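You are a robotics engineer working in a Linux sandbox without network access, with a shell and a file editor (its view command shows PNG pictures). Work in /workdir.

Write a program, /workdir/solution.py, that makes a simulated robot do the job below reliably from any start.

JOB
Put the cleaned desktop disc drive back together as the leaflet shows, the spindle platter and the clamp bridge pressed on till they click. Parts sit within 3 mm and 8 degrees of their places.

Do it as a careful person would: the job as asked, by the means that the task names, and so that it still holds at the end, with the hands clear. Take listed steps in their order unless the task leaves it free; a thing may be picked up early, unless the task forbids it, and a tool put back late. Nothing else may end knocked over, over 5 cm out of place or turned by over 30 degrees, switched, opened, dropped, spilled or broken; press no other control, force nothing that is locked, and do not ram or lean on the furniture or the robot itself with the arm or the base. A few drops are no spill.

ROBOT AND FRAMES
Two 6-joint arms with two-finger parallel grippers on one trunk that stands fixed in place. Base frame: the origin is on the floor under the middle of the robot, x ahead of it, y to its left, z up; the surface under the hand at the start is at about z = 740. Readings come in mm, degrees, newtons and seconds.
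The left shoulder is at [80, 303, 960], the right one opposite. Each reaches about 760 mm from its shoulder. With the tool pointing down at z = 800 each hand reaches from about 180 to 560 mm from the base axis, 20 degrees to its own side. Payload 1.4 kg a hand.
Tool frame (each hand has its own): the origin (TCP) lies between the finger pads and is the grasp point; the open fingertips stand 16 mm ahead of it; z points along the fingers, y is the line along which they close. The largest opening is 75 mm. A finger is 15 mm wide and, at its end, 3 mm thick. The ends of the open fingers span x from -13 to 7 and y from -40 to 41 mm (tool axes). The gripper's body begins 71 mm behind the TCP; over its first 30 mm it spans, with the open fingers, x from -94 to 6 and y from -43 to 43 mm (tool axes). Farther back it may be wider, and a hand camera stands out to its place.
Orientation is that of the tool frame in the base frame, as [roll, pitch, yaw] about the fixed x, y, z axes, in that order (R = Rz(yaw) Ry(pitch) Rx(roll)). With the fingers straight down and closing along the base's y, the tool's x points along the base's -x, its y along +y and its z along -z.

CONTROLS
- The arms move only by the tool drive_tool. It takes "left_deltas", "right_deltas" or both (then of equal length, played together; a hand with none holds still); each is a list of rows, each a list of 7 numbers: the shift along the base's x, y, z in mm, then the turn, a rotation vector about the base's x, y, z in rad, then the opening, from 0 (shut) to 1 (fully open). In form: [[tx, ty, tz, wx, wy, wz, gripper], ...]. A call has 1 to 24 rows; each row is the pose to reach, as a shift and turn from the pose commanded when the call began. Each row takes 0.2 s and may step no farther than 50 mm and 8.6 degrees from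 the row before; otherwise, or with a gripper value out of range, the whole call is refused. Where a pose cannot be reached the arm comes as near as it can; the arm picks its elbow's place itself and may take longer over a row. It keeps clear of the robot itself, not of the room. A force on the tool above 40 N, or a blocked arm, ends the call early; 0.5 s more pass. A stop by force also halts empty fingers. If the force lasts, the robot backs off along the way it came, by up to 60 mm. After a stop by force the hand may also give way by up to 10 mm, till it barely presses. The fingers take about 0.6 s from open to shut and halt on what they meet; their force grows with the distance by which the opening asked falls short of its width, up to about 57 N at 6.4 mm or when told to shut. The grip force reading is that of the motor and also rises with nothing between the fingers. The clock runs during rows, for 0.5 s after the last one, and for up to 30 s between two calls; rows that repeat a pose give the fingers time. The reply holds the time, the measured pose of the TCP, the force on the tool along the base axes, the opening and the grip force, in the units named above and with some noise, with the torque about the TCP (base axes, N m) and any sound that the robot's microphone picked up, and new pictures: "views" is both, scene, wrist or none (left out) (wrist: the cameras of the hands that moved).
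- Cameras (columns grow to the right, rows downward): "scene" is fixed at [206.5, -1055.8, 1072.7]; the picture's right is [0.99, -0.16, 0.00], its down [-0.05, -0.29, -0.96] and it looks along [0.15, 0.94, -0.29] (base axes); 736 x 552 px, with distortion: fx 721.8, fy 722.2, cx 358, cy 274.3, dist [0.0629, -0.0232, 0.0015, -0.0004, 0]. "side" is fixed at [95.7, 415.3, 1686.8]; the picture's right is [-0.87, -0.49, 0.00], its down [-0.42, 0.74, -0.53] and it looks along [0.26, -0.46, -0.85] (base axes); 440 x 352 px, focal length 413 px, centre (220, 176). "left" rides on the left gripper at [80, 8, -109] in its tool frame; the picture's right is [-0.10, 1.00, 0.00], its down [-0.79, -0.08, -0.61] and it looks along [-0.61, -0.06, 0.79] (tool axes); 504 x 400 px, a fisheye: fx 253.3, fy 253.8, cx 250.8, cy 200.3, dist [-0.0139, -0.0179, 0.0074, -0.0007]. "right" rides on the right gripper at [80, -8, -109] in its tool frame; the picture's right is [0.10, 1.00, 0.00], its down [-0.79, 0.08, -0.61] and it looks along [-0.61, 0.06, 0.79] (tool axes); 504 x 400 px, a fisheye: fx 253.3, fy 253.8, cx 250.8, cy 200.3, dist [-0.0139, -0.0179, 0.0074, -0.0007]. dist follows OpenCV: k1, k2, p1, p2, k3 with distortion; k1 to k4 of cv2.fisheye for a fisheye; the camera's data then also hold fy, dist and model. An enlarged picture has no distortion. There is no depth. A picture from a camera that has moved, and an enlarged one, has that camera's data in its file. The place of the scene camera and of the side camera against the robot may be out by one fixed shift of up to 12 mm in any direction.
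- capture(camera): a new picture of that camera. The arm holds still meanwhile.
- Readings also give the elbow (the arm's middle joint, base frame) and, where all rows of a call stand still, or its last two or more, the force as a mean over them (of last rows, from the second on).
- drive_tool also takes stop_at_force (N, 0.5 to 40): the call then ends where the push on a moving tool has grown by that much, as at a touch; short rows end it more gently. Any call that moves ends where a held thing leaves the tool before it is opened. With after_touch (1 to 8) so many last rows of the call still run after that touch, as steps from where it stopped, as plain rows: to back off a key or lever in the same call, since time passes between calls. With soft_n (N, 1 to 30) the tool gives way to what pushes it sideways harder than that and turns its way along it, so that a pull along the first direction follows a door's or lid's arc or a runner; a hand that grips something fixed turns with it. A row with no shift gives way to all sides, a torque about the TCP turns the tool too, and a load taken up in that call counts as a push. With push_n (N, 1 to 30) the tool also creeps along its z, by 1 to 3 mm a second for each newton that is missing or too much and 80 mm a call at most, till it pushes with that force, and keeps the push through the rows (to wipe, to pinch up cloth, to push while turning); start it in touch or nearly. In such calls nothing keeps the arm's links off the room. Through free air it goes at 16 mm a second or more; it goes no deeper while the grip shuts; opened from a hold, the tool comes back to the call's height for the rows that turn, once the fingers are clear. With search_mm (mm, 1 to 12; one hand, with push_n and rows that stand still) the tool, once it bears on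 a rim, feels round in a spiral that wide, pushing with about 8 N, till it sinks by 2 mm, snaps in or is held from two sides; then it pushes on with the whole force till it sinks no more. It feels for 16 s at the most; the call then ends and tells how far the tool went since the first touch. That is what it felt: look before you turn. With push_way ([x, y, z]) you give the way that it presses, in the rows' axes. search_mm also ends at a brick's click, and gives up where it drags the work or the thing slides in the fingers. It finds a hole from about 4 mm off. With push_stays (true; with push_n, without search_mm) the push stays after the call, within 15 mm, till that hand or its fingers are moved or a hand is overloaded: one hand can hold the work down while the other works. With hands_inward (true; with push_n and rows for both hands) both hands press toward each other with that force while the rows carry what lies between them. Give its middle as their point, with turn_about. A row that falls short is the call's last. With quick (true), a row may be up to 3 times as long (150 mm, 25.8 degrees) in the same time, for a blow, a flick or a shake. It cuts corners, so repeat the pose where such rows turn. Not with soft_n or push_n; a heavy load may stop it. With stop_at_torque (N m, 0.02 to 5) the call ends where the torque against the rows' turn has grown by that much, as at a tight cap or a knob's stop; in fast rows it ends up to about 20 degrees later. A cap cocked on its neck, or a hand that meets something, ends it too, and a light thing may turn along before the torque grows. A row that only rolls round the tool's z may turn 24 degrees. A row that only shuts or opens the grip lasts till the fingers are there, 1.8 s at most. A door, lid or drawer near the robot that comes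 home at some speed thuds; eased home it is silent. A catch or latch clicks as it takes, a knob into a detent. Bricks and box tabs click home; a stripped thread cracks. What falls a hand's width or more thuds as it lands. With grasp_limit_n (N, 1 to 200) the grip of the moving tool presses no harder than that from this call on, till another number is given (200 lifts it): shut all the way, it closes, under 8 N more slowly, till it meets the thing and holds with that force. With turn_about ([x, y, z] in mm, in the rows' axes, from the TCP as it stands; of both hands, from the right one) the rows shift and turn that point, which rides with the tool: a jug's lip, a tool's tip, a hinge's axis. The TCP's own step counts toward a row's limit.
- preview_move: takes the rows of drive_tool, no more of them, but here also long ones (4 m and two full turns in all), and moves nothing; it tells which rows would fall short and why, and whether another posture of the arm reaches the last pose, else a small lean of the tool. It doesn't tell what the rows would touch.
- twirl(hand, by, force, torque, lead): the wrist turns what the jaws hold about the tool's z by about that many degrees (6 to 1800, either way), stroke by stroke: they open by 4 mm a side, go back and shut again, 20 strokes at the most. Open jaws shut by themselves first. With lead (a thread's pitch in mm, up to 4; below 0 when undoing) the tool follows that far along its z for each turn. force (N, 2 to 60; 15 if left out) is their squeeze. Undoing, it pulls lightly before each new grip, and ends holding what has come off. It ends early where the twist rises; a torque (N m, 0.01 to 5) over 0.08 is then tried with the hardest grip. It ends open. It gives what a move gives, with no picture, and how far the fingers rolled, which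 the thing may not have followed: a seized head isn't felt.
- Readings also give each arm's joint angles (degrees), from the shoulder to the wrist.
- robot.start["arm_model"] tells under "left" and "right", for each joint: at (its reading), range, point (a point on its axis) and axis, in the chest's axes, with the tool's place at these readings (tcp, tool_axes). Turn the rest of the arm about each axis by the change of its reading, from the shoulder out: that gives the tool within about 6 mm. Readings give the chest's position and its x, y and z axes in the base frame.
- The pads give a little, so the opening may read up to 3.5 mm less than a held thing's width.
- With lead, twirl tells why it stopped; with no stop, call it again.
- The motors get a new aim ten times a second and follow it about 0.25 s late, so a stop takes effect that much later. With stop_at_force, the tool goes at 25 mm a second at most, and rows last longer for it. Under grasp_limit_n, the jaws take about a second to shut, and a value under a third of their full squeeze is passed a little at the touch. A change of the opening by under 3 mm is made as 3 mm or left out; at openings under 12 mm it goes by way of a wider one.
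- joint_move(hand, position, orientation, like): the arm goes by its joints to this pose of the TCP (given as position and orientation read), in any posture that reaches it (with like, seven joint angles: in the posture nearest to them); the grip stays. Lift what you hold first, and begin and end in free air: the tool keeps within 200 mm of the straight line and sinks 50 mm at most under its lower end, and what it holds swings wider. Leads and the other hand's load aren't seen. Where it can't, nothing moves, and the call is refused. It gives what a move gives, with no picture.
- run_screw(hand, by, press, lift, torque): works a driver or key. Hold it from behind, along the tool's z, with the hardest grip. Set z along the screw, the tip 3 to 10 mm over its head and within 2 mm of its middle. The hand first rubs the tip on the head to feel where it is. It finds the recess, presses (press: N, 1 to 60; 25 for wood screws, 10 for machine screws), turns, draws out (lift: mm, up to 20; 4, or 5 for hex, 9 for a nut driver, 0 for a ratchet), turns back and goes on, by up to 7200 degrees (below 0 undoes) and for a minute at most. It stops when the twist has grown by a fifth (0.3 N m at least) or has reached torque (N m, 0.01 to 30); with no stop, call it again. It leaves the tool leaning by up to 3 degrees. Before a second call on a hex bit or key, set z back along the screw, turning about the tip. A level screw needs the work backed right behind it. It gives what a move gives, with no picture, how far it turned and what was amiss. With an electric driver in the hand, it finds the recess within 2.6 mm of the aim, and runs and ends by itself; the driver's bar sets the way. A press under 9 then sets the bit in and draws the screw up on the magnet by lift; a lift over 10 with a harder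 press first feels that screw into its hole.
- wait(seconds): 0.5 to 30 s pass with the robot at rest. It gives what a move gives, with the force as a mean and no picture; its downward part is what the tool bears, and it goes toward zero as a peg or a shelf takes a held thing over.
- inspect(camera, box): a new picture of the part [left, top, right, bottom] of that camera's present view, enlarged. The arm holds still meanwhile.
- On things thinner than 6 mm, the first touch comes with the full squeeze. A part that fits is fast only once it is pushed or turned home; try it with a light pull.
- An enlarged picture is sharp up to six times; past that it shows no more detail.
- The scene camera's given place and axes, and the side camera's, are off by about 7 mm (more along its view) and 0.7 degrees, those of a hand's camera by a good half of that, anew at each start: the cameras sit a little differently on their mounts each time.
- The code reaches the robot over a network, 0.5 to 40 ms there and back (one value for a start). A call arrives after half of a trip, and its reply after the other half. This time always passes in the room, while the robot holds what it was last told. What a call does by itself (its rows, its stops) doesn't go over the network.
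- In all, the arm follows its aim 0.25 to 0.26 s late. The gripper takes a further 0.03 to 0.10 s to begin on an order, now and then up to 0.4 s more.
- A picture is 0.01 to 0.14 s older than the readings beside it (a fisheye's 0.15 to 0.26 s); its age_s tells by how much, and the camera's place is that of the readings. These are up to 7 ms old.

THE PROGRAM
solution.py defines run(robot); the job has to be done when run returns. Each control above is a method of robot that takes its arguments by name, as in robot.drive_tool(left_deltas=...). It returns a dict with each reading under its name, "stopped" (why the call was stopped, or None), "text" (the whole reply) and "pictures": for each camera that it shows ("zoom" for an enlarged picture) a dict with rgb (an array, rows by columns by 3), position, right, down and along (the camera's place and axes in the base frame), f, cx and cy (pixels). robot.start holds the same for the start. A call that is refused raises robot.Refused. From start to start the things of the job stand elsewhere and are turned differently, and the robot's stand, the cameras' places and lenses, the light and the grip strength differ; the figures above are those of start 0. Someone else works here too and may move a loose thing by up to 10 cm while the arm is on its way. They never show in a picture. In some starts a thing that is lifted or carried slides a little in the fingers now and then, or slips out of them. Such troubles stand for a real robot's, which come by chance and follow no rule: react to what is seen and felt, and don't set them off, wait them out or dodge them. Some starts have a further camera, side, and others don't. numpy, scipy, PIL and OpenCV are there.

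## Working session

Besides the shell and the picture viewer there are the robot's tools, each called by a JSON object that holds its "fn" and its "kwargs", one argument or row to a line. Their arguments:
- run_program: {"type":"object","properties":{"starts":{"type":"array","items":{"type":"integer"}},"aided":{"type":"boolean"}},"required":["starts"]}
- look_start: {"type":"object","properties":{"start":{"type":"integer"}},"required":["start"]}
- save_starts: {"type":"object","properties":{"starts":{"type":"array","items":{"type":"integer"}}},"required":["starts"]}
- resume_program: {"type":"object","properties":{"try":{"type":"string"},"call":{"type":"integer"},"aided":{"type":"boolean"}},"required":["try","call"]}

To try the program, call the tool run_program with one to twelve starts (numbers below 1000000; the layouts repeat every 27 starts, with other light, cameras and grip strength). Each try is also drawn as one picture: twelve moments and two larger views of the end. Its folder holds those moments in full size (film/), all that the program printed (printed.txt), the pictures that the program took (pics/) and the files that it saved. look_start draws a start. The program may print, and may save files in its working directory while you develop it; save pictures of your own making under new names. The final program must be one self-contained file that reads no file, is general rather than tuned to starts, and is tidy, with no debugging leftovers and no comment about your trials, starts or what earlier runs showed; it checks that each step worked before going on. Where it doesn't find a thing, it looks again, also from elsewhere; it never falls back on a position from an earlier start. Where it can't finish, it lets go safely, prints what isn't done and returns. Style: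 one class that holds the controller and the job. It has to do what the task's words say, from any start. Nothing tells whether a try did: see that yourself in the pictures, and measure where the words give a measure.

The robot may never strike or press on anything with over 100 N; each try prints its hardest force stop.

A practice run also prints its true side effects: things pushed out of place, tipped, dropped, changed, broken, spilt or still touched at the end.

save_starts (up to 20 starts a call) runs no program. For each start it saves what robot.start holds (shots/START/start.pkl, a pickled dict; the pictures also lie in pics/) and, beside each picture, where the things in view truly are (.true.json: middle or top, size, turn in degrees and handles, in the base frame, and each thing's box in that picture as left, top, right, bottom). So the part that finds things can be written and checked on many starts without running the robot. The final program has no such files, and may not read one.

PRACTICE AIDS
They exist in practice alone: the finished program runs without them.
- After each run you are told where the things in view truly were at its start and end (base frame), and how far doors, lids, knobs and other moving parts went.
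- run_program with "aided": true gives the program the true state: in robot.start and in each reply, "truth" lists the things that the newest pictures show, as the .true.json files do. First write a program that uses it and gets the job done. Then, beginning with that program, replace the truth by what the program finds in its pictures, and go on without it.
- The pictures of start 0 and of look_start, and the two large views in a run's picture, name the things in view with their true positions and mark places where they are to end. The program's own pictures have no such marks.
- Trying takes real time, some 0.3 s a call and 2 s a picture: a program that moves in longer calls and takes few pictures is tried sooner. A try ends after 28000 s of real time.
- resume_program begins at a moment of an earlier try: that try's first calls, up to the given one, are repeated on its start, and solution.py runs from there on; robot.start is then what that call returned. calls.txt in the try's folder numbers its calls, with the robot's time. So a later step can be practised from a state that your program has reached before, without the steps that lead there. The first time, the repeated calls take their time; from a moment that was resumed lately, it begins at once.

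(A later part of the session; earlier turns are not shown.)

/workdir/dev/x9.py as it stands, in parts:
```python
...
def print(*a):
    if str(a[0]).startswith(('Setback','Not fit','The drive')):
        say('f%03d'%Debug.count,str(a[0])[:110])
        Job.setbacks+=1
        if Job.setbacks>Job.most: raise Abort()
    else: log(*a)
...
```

```bash
cd /workdir && sed -n 1690,2067p solution.py; ls runs/053_start200/pics | wc -l; ls runs/053_start200/pics | tail -5
```

```text
            move = self.route(thing, goals, [self.grasp_costs(thing, goal) + step.strain for goal in goals])
            if move and among(move.goal, goals):
                move.step = step
            move = move or self.make_room(thing)
            if move:
                return move
        return None

    # ------------------------------------------------------------ taking and putting down

    def lose(self, thing, why):
        """Give up a thing's place; it may now be under anything, even under what has been moved before."""
        self.forget(thing)
        for other in self.things:
            other.moved = False
        raise Setback(f'the {thing.kind.name} {why}')

    def sight(self, arm, thing, upset=ON_TABLE):
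        """Look at a thing under the hand, from higher up if need be."""
        if not self.look(arm, thing, upset):
            self.rise(arm, 45)
            if not self.look(arm, thing, upset):
                self.lose(thing, 'is not where it should be')

    def pick(self, arm, thing, grasp):
        """Take a thing up."""
        def target(height):
            return shifted(self.where(thing) @ grasp.tool, UP * height)

        clear, arm.opening = thing.kind.body.high[2] - grasp.level + 4, grasp.opening
        self.travel(arm, target(clear + 20))
        self.sight(arm, thing)
        self.go(arm, [target(clear + 1)], pace=10)
        if not self.look(arm, thing):
            self.rise(arm, 20)
            self.sight(arm, thing)
        self.settle(arm, target(clear), 1.5)
        self.go(arm, [target(0.5)], pace=5, hold=1)
        self.settle(arm, target(0), 2)
        self.forget_play(arm)
        holder, taken_at = thing.holder, self.where(arm)
        self.attach(thing, arm)
        self.loosen(thing, grasp.upset)
        if self.shut(arm, thing, grasp):
            self.rise(arm, 20, pace=6)
            if self.check_grip(arm):
                thing.perched = False
                return
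            self.go(arm, [taken_at], pace=5, touching=True)
        self.let_go(arm, holder, SLID)
        self.rise(arm, clear + 20)
        self.sight(arm, thing, SLID)
        raise Setback(f'the {thing.kind.name} was not gripped well')

    def shut(self, arm, thing, grasp):
        """Shut the fingers on a thing; tells whether they hold it, a soft one neither flattened nor tipped."""
        self.set_fingers(arm, 0, thing.kind.squeeze)
        if thing.kind.soft and arm.width < grasp.width - 4.3:
            self.set_fingers(arm, grasp.opening)
            self.set_fingers(arm, 0, 0.6 * thing.kind.squeeze)
        arm.load, arm.hold = thing, grasp
        return abs(arm.width - grasp.width) < 4.5 and (
            not thing.kind.soft or self.check_grip(arm) and tilt_of(self.where(thing)) < 8)

    def check_grip(self, arm):
        """Measure how the held thing lies in the fingers, where it may slide or swivel; tells whether it showed."""
        thing = arm.load
        thing.body, pads = squashed(thing, arm.width / arm.hold.width), inverse(thing.pose) @ PADS
        slide = adjoint(pads) @ spread((1.2, 0.5, 1.2), (2, 7, 2)) @ adjoint(pads).T + spread((0, 0, 3), 0)
        view = self.zoom_on(arm, apply(self.where(thing), thing.body.points), 16)
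        fits = [self.fit_item(arm, view, thing, slide, share=0.5)]
        if not fits[0] or fits[0].match < thing.kind.match + 0.05:
            fits.append(self.fit_item(arm, view, thing, share=0.5))
            fits += [self.fit_item(arm, view, thing, slide, pads @ turns_about(1, angle) @ inverse(pads))
                     for angle in np.radians([-24, -12, 12, 24])]
        found = best_of(fits)
        if not found:
            return False
        found.bias = found.bias + thing.kind.soft * depth_doubt(found.place, 0.05)
        if self.surprise(arm, thing, found) > 3.5:
            if found.match < thing.kind.match:
                return False
            self.loosen(thing, 3 * slide)
        self.absorb(arm, thing, found)
        return True

    def tool_for(self, thing, goal, grasp):
        """Where the tool must be for the thing that it holds to be at its goal."""
        if thing.kind.turns is None:
            twist = grasp.tool[:3, :3] @ thing.pose[:3, :3]
            goal = goal @ pose(yaw=np.degrees(np.arctan2(twist[1, 0] - twist[0, 1], twist[0, 0] + twist[1, 1])))
        return goal @ inverse(thing.pose)

    def can_hold(self, arm, tool):
        """Whether a loaded arm reaches a pose of its tool, and its gripper has room there."""
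        gaps = self.gaps(apply(tool, gripper_points(round(arm.width))), TIGHT, [arm.load])
        return np.isfinite(posture_cost(arm, np.array([tool, shifted(tool, UP * HOVER)]))).all() and gaps.min() > -1.5

    def let_go(self, arm, holder, upset):
        """Open the fingers a little and leave the held thing to a new holder."""
        thing, arm.load = arm.load, None
        self.attach(thing, holder)
        self.loosen(thing, upset)
        thing.body = thing.kind.body
        self.set_fingers(arm, arm.width + 9)

    def set_down(self, arm, thing, goal, grasp):
        """Stand the held thing on the table, aslant if it is to be righted or the arm cannot level it."""
        def target(height):
            tool = self.tool_for(thing, goal, grasp)
            if righting or not self.can_hold(arm, tool):
                tool = goal @ grasp.tool
                points = np.vstack([apply(thing.pose, thing.body.points), gripper_points(round(arm.width))])
                height += TABLE_Z - apply(tool, points)[:, 2].min()
            return shifted(tool, UP * height)

        righting = grasp.tilt != arm.hold.tilt
        self.travel(arm, target(18 + thing.body.radius / 5))
        self.check_grip(arm)
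        self.go(arm, [target(18), target(5)], pace=5, hold=1)
        self.go(arm, [target(-2)], pace=2.5, hold=1, touching=True)
        self.bear(arm, arm.motors, 1 + 3 * (thing is self.chassis))
        self.let_go(arm, None, 0 * ON_TABLE)
        thing.pose = levelled(thing.pose @ pose(UP * thing.body.centre), TABLE_Z)
        if righting:
            self.recast(thing, self.kinds[thing.kind.name])
        self.doubt[thing.block[2:5], :] = self.doubt[:, thing.block[2:5]] = 0
        self.loosen(thing, ON_TABLE)
        self.rise(arm, thing.body.high[2] - grasp.level + 24)
        self.sight(arm, thing, ASKEW)
        thing.moved, thing.perched = True, thing.pose[2, 3] > TABLE_Z + 3.5
        if thing.perched:
            raise Setback(f'the {thing.kind.name} has come to stand on something')

    def rake(self, arm, thing, goal, grasp):
        """Lay the held bridge with its hole over a thing that is out of reach, and draw the thing nearer."""
        def target(height, drawn=0):
            place = pose(self.where(thing)[:3, 3] + UP * height + inward * drawn, goal[:3, :3])
            return self.tool_for(arm.load, place, grasp)

        inward = unit((arm.links.base - goal[:3, 3]) * [1, 1, 0])
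        self.travel(arm, target(45))
        if not (self.check_grip(arm) and self.can_hold(arm, target(12))):
            raise Setback('the bridge has slid in the fingers')
        self.sight(arm, thing)
        self.go(arm, [target(14)], pace=6)
        self.settle(arm, target(14), 1.5)
        self.go(arm, [target(1.5), target(1.5, 72), target(1.5, 65)], pace=4, touching=True)
        thing.pose = shifted(thing.pose, inward * 65)
        self.loosen(thing, spread((4, 4, 0), 0))
        self.rise(arm, 45, pace=5)
        self.sight(arm, thing)

    # ------------------------------------------------------------ fitting a part

    def marks(self):
        """The chassis and the parts last fitted that tell how it is turned."""
        return [self.chassis] + [step.part for step in self.steps if step.part and step.kind.turns][-2:]

    def look_at_seat(self, arm, step, aside=0):
        """Measure the drive around a step's seat, by what shows best first; tells whether any of it showed."""
        around = apply(self.where(step.base) @ step.seat, [(x + aside, y, 5) for x in (-50, 50) for y in (-50, 50)])
        view, fits = self.zoom_on(arm, around), []
        for mark in self.marks():
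            carry = adjoint(inverse(self.where(mark)) @ self.where(self.chassis))
            found = self.fit_item(arm, view, mark, carry @ ON_TABLE @ carry.T)
            if found and found.support > 35:
                fits.append((mark, found))
        fits.sort(key=lambda pair: (pair[1].support < 200 and self.surprise(arm, *pair) > 4,
                                    (0.6 - pair[1].match) * min(pair[1].support, 300)))
        for rank, (mark, found) in enumerate(fits):
            if self.surprise(arm, mark, found) > 4:
                if found.match < SURE_MATCH or mark is self.chassis and (rank or found.support < 200):
                    continue
                self.loosen(*((mark, NUDGED) if rank else (self.chassis, ON_TABLE)))
            self.absorb(arm, mark, found)
        return bool(fits)

    def learn_seat(self, arm, step, tool):
        """Look at a seat with the empty hand, for a part so wide that it will hide most of the drive."""
        for mark in self.marks()[1:]:
            self.loosen(mark, NUDGED)
        for height in (60, 25):
            self.travel(arm, shifted(tool, UP * height))
            if not any([self.look_at_seat(arm, step, aside) for aside in (-45, 45)]):
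                self.lose(self.chassis, 'is not where it should be')

    def click_home(self, arm):
        """Press the held thing down harder and harder until it clicks."""
        rest = arm.motors
        for force in range(8, 30, 3):
            if self.clicked or not self.bear(arm, rest, force):
                break

    def glide(self, arm, tool):
        """Lower the tool past a pose in short steps that are each corrected sideways, until it is 3 mm below."""
        for height in (7, 5, 3, 1.3, -0.4, -2, -3.6, -3.6, -3.6):
            self.go(arm, [shifted(tool, UP * height)], pace=8, hold=1)
            if self.where(arm)[2, 3] < tool[2, 3] - 3:
                break

    def insert(self, arm, thing, step, turn, grasp):
        """Bring the held thing over its seat and let it down, feeling around if it does not go in."""
        def goal():
            return self.where(step.base) @ step.seat @ turn

        def target(height, aside=0):
            return shifted(self.tool_for(thing, goal(), grasp), UP * height + aside)

        def height():
            self.check_grip(arm)
            self.look_at_seat(arm, step)
            return self.where(thing)[2, 3] - goal()[2, 3]

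        kind, entry, self.clicked = step.kind, step.kind.entry, False
        self.travel(arm, target(entry + 16 + thing.body.radius / 5))
        if not self.look_at_seat(arm, step):
            self.lose(self.chassis, 'is not where it should be')
        for aside in FEELERS @ pose(yaw=-np.degrees(arm.joints[0]))[:3, :3].T:
            if not (self.check_grip(arm) and self.can_hold(arm, target(kind.proud - 2.5))):
                raise Setback(f'the {kind.name} has slid in the fingers')
            lead = aside + goal()[:3, :3] @ kind.lead
            self.go(arm, [target(entry + 12, lead), target(entry + 8, lead)], pace=6)
            height()
            self.glide(arm, target(entry, lead))
            depth = entry - height()
            if -1 < depth < 2:
                self.bear(arm, arm.motors, 6)
                depth = entry - height()
            if depth > 2:
                self.go(arm, [target(entry / 3, lead / 2), target(-2)], pace=3, touching=True)
                self.bear(arm, arm.motors, 3.5)
                if kind.clicks:
                    self.click_home(arm)
                self.bear(arm, arm.motors, 1)
                if self.clicked if kind.clicks else height() < kind.proud:
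                    if kind.slides:
                        self.settle(arm, target(1), 0.6)
                    return
            self.go(arm, [shifted(self.where(arm), UP * (target(entry + 12)[2, 3] - self.where(arm)[2, 3]))], pace=4)
        raise Setback(f'the {kind.name} does not go in')

    def fit_part(self, arm, thing, step, goal, grasp):
        """Fit the held thing, let go of it and check that it has clicked home or is seen in its place."""
        turn = pose(yaw=yaw_of(inverse(self.where(step.base) @ step.seat) @ goal))
        self.insert(arm, thing, step, turn, grasp)
        self.let_go(arm, step.base, spread((1, 1, 2), 2))
        if step.kind.clicks:
            self.reset(thing, step.base, self.where(step.base) @ step.seat @ turn, NUDGED)
            step.part, thing.step = thing, step
        self.rise(arm, thing.body.high[2] - grasp.level + 22)
        self.look_at_seat(arm, step)
        if not step.part:
            self.sight(arm, thing, ASKEW)
            miss = step_between(step.seat @ turn, thing.pose)
            shift, twist = np.linalg.norm(miss[:3]), np.degrees(np.linalg.norm(miss[3:6 if thing.kind.turns else 5]))
            if shift > (2 if thing.kind.slides else 2.8) or twist > 6:
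                raise Setback(f'the {thing.kind.name} does not sit in its place')
            step.part, thing.step = thing, step

    # ------------------------------------------------------------ the job

    def carry_out(self, move):
        arm, thing = move.arm, move.thing
        self.call_on(arm)
        if arm.load is not thing:
            if move.step and thing.body.radius > 75:
                self.learn_seat(arm, move.step, move.goal @ move.give.tool)
            self.pick(arm, thing, move.take)
        if move.step:
            self.fit_part(arm, thing, move.step, move.goal, move.give)
        elif move.raked:
            self.rake(arm, move.raked, move.goal, move.give)
        else:
            self.set_down(arm, thing, move.goal, move.give)

    def uncover(self, thing):
        """A transfer of a wide part that may be lying on a thing which is nowhere to be seen, or None."""
        def remoteness(cover):
            gap = np.linalg.norm((cover.pose - thing.pose)[:2, 3]) - cover.kind.body.radius
            return gap if thing.match else -cover.kind.slant

        covers = [other for other in self.present() if other.holder is None and not other.moved
                  and (other.kind.rest or other is self.chassis)]
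        if not covers:
            return None
        cover = min(covers, key=remoteness)
        thing.pose = thing.pose if thing.match else cover.pose
        self.sited &= cover is not self.chassis
        return self.set_aside(cover, self.footprint(cover, WIDE)) or self.make_room(cover)

    def next_move(self, step):
        """The next transfer towards a step, after finding what it needs."""
        for thing in self.present():
            move = thing.perched and self.set_aside(thing, self.footprint(thing, WIDE))
            if move:
                self.surveyed = self.sited = False
                return move
        if not self.surveyed:
            self.survey()
        spares = [thing for thing in self.things if thing.kind.name == step.kind.name and not thing.step]
        if self.chassis.lost and not self.search(self.chassis):
            return None
        for arm in self.arms:
            if arm.load:
                return self.set_aside(arm.load, False)
        for thing in self.present(*spares):
            if thing.holder and not thing.step:
                return self.set_aside(thing, False)
        if all(thing.lost for thing in spares) and not self.search(spares[0]):
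            return self.uncover(spares[0])
        for thing in self.present():
            if thing.kind.soft and not thing.step:
                far = self.posture_costs(thing.kind, self.where(thing)).min() > FAR_FETCHED
                move = far and self.rake_move(thing)
                if move or thing.kind is not self.kinds[thing.kind.name]:
                    return move or self.righting_move(thing) or self.make_room(thing)
        move = None if self.sited else self.site_move()
        self.sited = move is None
        return move or self.step_move(step)

    def recover(self, lost_before):
        """After a setback, lift the hands clear and look for whatever has just gone missing."""
        for arm in self.arms:
            if self.where(arm)[2, 3] < TABLE_Z + 70:
                self.go(arm, [shifted(self.where(arm), UP * 35)], pace=8, touching=True)
        for thing in self.things:
            if thing.lost and not among(thing, lost_before):
                self.sited &= thing is not self.chassis
                self.attach(thing, None)
                if not self.search_nearby(thing):
                    self.search(thing)

    def complete(self, step):
        """Work at a step until it is done or nothing more can be tried; tells whether it is done."""
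        setbacks, lost_before, move = 0, None, None
        for _ in range(30):
            try:
                if lost_before is not None:
                    self.recover(lost_before)
                lost_before, move = [thing for thing in self.things if thing.lost], None
                move = self.next_move(step)
                if move is None:
                    self.surveyed = self.sited = False
                    raise Setback(f'there is no way to go on with the {step.kind.name}')
                self.carry_out(move)
                lost_before = None
            except (Setback, self.robot.Refused) as setback:
                print(f'Setback: {setback}.')
                setbacks += 1 if move else 3
                if move:
                    move.thing.tried[int(move.arm.side < 0)] += [0.7 * (grasp.tilt == move.take.tilt)
                                                                 for grasp in move.thing.kind.grasps]
            if step.part or setbacks > 7:
                break
        return bool(step.part)

    def withdraw(self):
        """Put down whatever is still held, and take the hands away."""
        for arm in self.arms:
            with contextlib.suppress(Setback, self.robot.Refused):
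                move = arm.load and self.set_aside(arm.load, False)
                if move:
                    self.carry_out(move)
            with contextlib.suppress(Setback, self.robot.Refused):
                self.park(arm)

    def build(self):
        for step in self.steps:
            if not self.complete(step):
                break
        self.withdraw()
        left = [step.kind.name for step in self.steps if not step.part]
        print('Not fitted: ' + ', '.join(left) + '.' if left else 'The drive is assembled.')


def run(robot):
    DriveAssembly(robot).build()
672
840_zoom.png
844_zoom.json
844_zoom.png
845_zoom.json
845_zoom.png
```

```bash
cd /workdir && export OMP_NUM_THREADS=1 OPENBLAS_NUM_THREADS=1 && cat > dev/four.py <<'E'
import cv2,glob,sys,numpy as np
run=sys.argv[1];rows=[]
for s in sys.argv[2:]:
    fs=sorted(glob.glob(f'runs/{run}_start{s}/pics/*_zoom.png'),key=lambda f:int(f.split('/')[-1].split('_')[0]))
    c=[]
    for f in fs[len(fs)//3:]:
        im=cv2.imread(f);h=cv2.cvtColor(cv2.GaussianBlur(im,(0,0),1.5),cv2.COLOR_BGR2HSV)
        m=((h[...,0]>103)&(h[...,0]<120)&(h[...,1]>150)&(h[...,2]>60)).astype(np.uint8)
        m=cv2.morphologyEx(m,cv2.MORPH_CLOSE,np.ones((7,7),np.uint8))
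        n,l,st,_=cv2.connectedComponentsWithStats(m)
        k=(st[1:,4]>120).sum()
        g=((h[...,0]>55)&(h[...,0]<85)&(h[...,1]>90)).mean()
        if k>=4 and g>0.01:c.append(f)
    print(s,len(c),[x.split('/')[-1] for x in c[-3:]])
    ims=[cv2.resize(cv2.imread(f),(380,300)) for f in ([c[len(c)//2],c[-1]] if c else [])]
    while len(ims)<2: ims.append(np.zeros((300,380,3),np.uint8))
    cv2.putText(ims[0],s,(5,25),0,0.8,(0,255,255),2)
    rows.append(np.vstack(ims))
cv2.imwrite('view/a.png',np.hstack(rows))
E
timeout 300 python3 dev/four.py 053 200 204 208 210
```

```text
200 0 []
204 0 []
208 0 []
210 0 []
```

View /workdir/view/a.png

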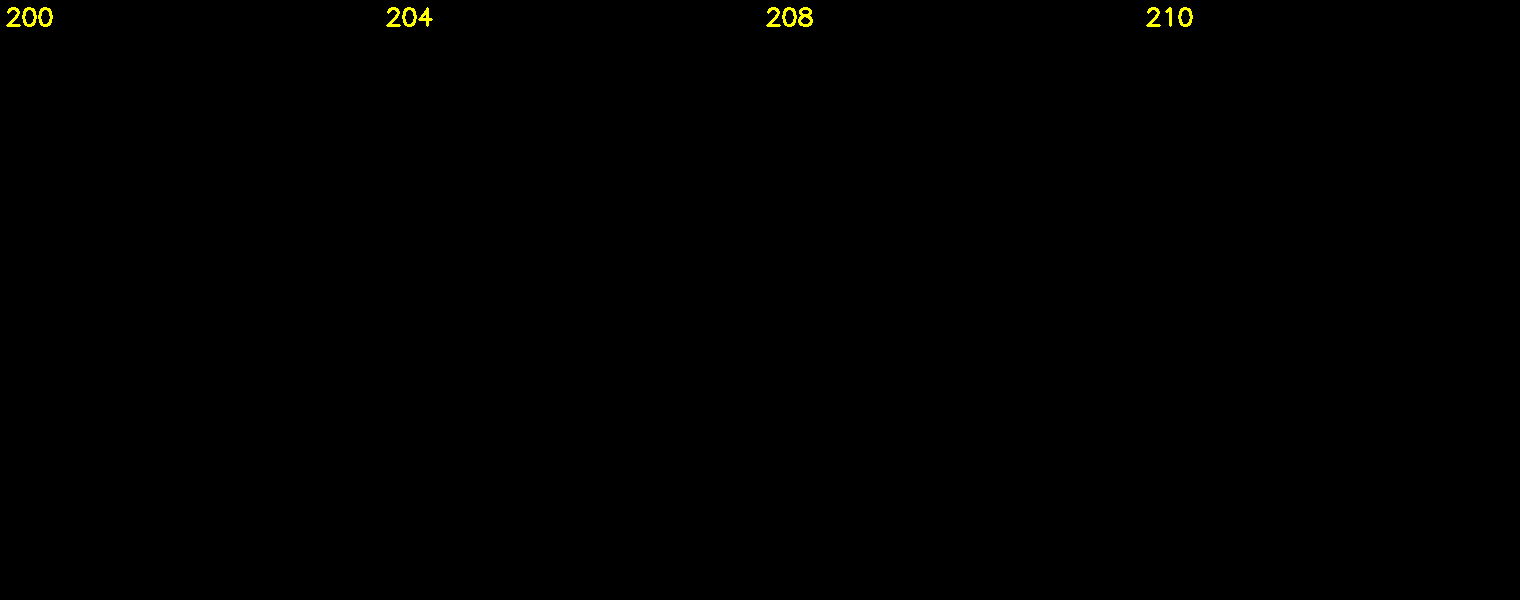

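```bash
cd /workdir && export OMP_NUM_THREADS=1 OPENBLAS_NUM_THREADS=1 && cat > dev/four.py <<'E'
import cv2,glob,sys,numpy as np
run=sys.argv[1];rows=[]
for s in sys.argv[2:]:
    fs=sorted(glob.glob(f'runs/{run}_start{s}/pics/*_zoom.png'),key=lambda f:int(f.split('/')[-1].split('_')[0]))
    c=[]
    for f in fs[int(len(fs)*.45):int(len(fs)*.85)]:
        im=cv2.imread(f);h=cv2.cvtColor(cv2.GaussianBlur(im,(0,0),1.5),cv2.COLOR_BGR2HSV)
        m=((h[...,0]>100)&(h[...,0]<125)&(h[...,1]>135)&(h[...,2]>40)).astype(np.uint8)
        n,l,st,_=cv2.connectedComponentsWithStats(cv2.morphologyEx(m,cv2.MORPH_CLOSE,np.ones((9,9),np.uint8)))
        k=((st[1:,4]>60)&(st[1:,4]<6000)).sum()
        g=((h[...,0]>50)&(h[...,0]<90)&(h[...,1]>70)).mean()
        if g>0.01:c.append((min(k,4),f))
    top=max(k for k,f in c)
    c=[f for k,f in c if k>=min(top,3)]
    pick=[c[int(len(c)*q)] for q in (.5,.75,.99)]
    print(s,top,len(c),[x.split('/')[-1] for x in pick])
    ims=[cv2.resize(cv2.imread(f),(380,300)) for f in pick]
    cv2.putText(ims[0],s,(5,25),0,0.8,(0,255,255),2)
    rows.append(np.vstack(ims))
cv2.imwrite('view/a.png',np.hstack(rows))
E
timeout 300 python3 dev/four.py 053 200 204 208 210
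```

```text
200 3 9 ['452_zoom.png', '566_zoom.png', '575_zoom.png']
204 3 10 ['433_zoom.png', '446_zoom.png', '455_zoom.png']
208 3 11 ['327_zoom.png', '451_zoom.png', '459_zoom.png']
210 3 5 ['317_zoom.png', '323_zoom.png', '326_zoom.png']
```

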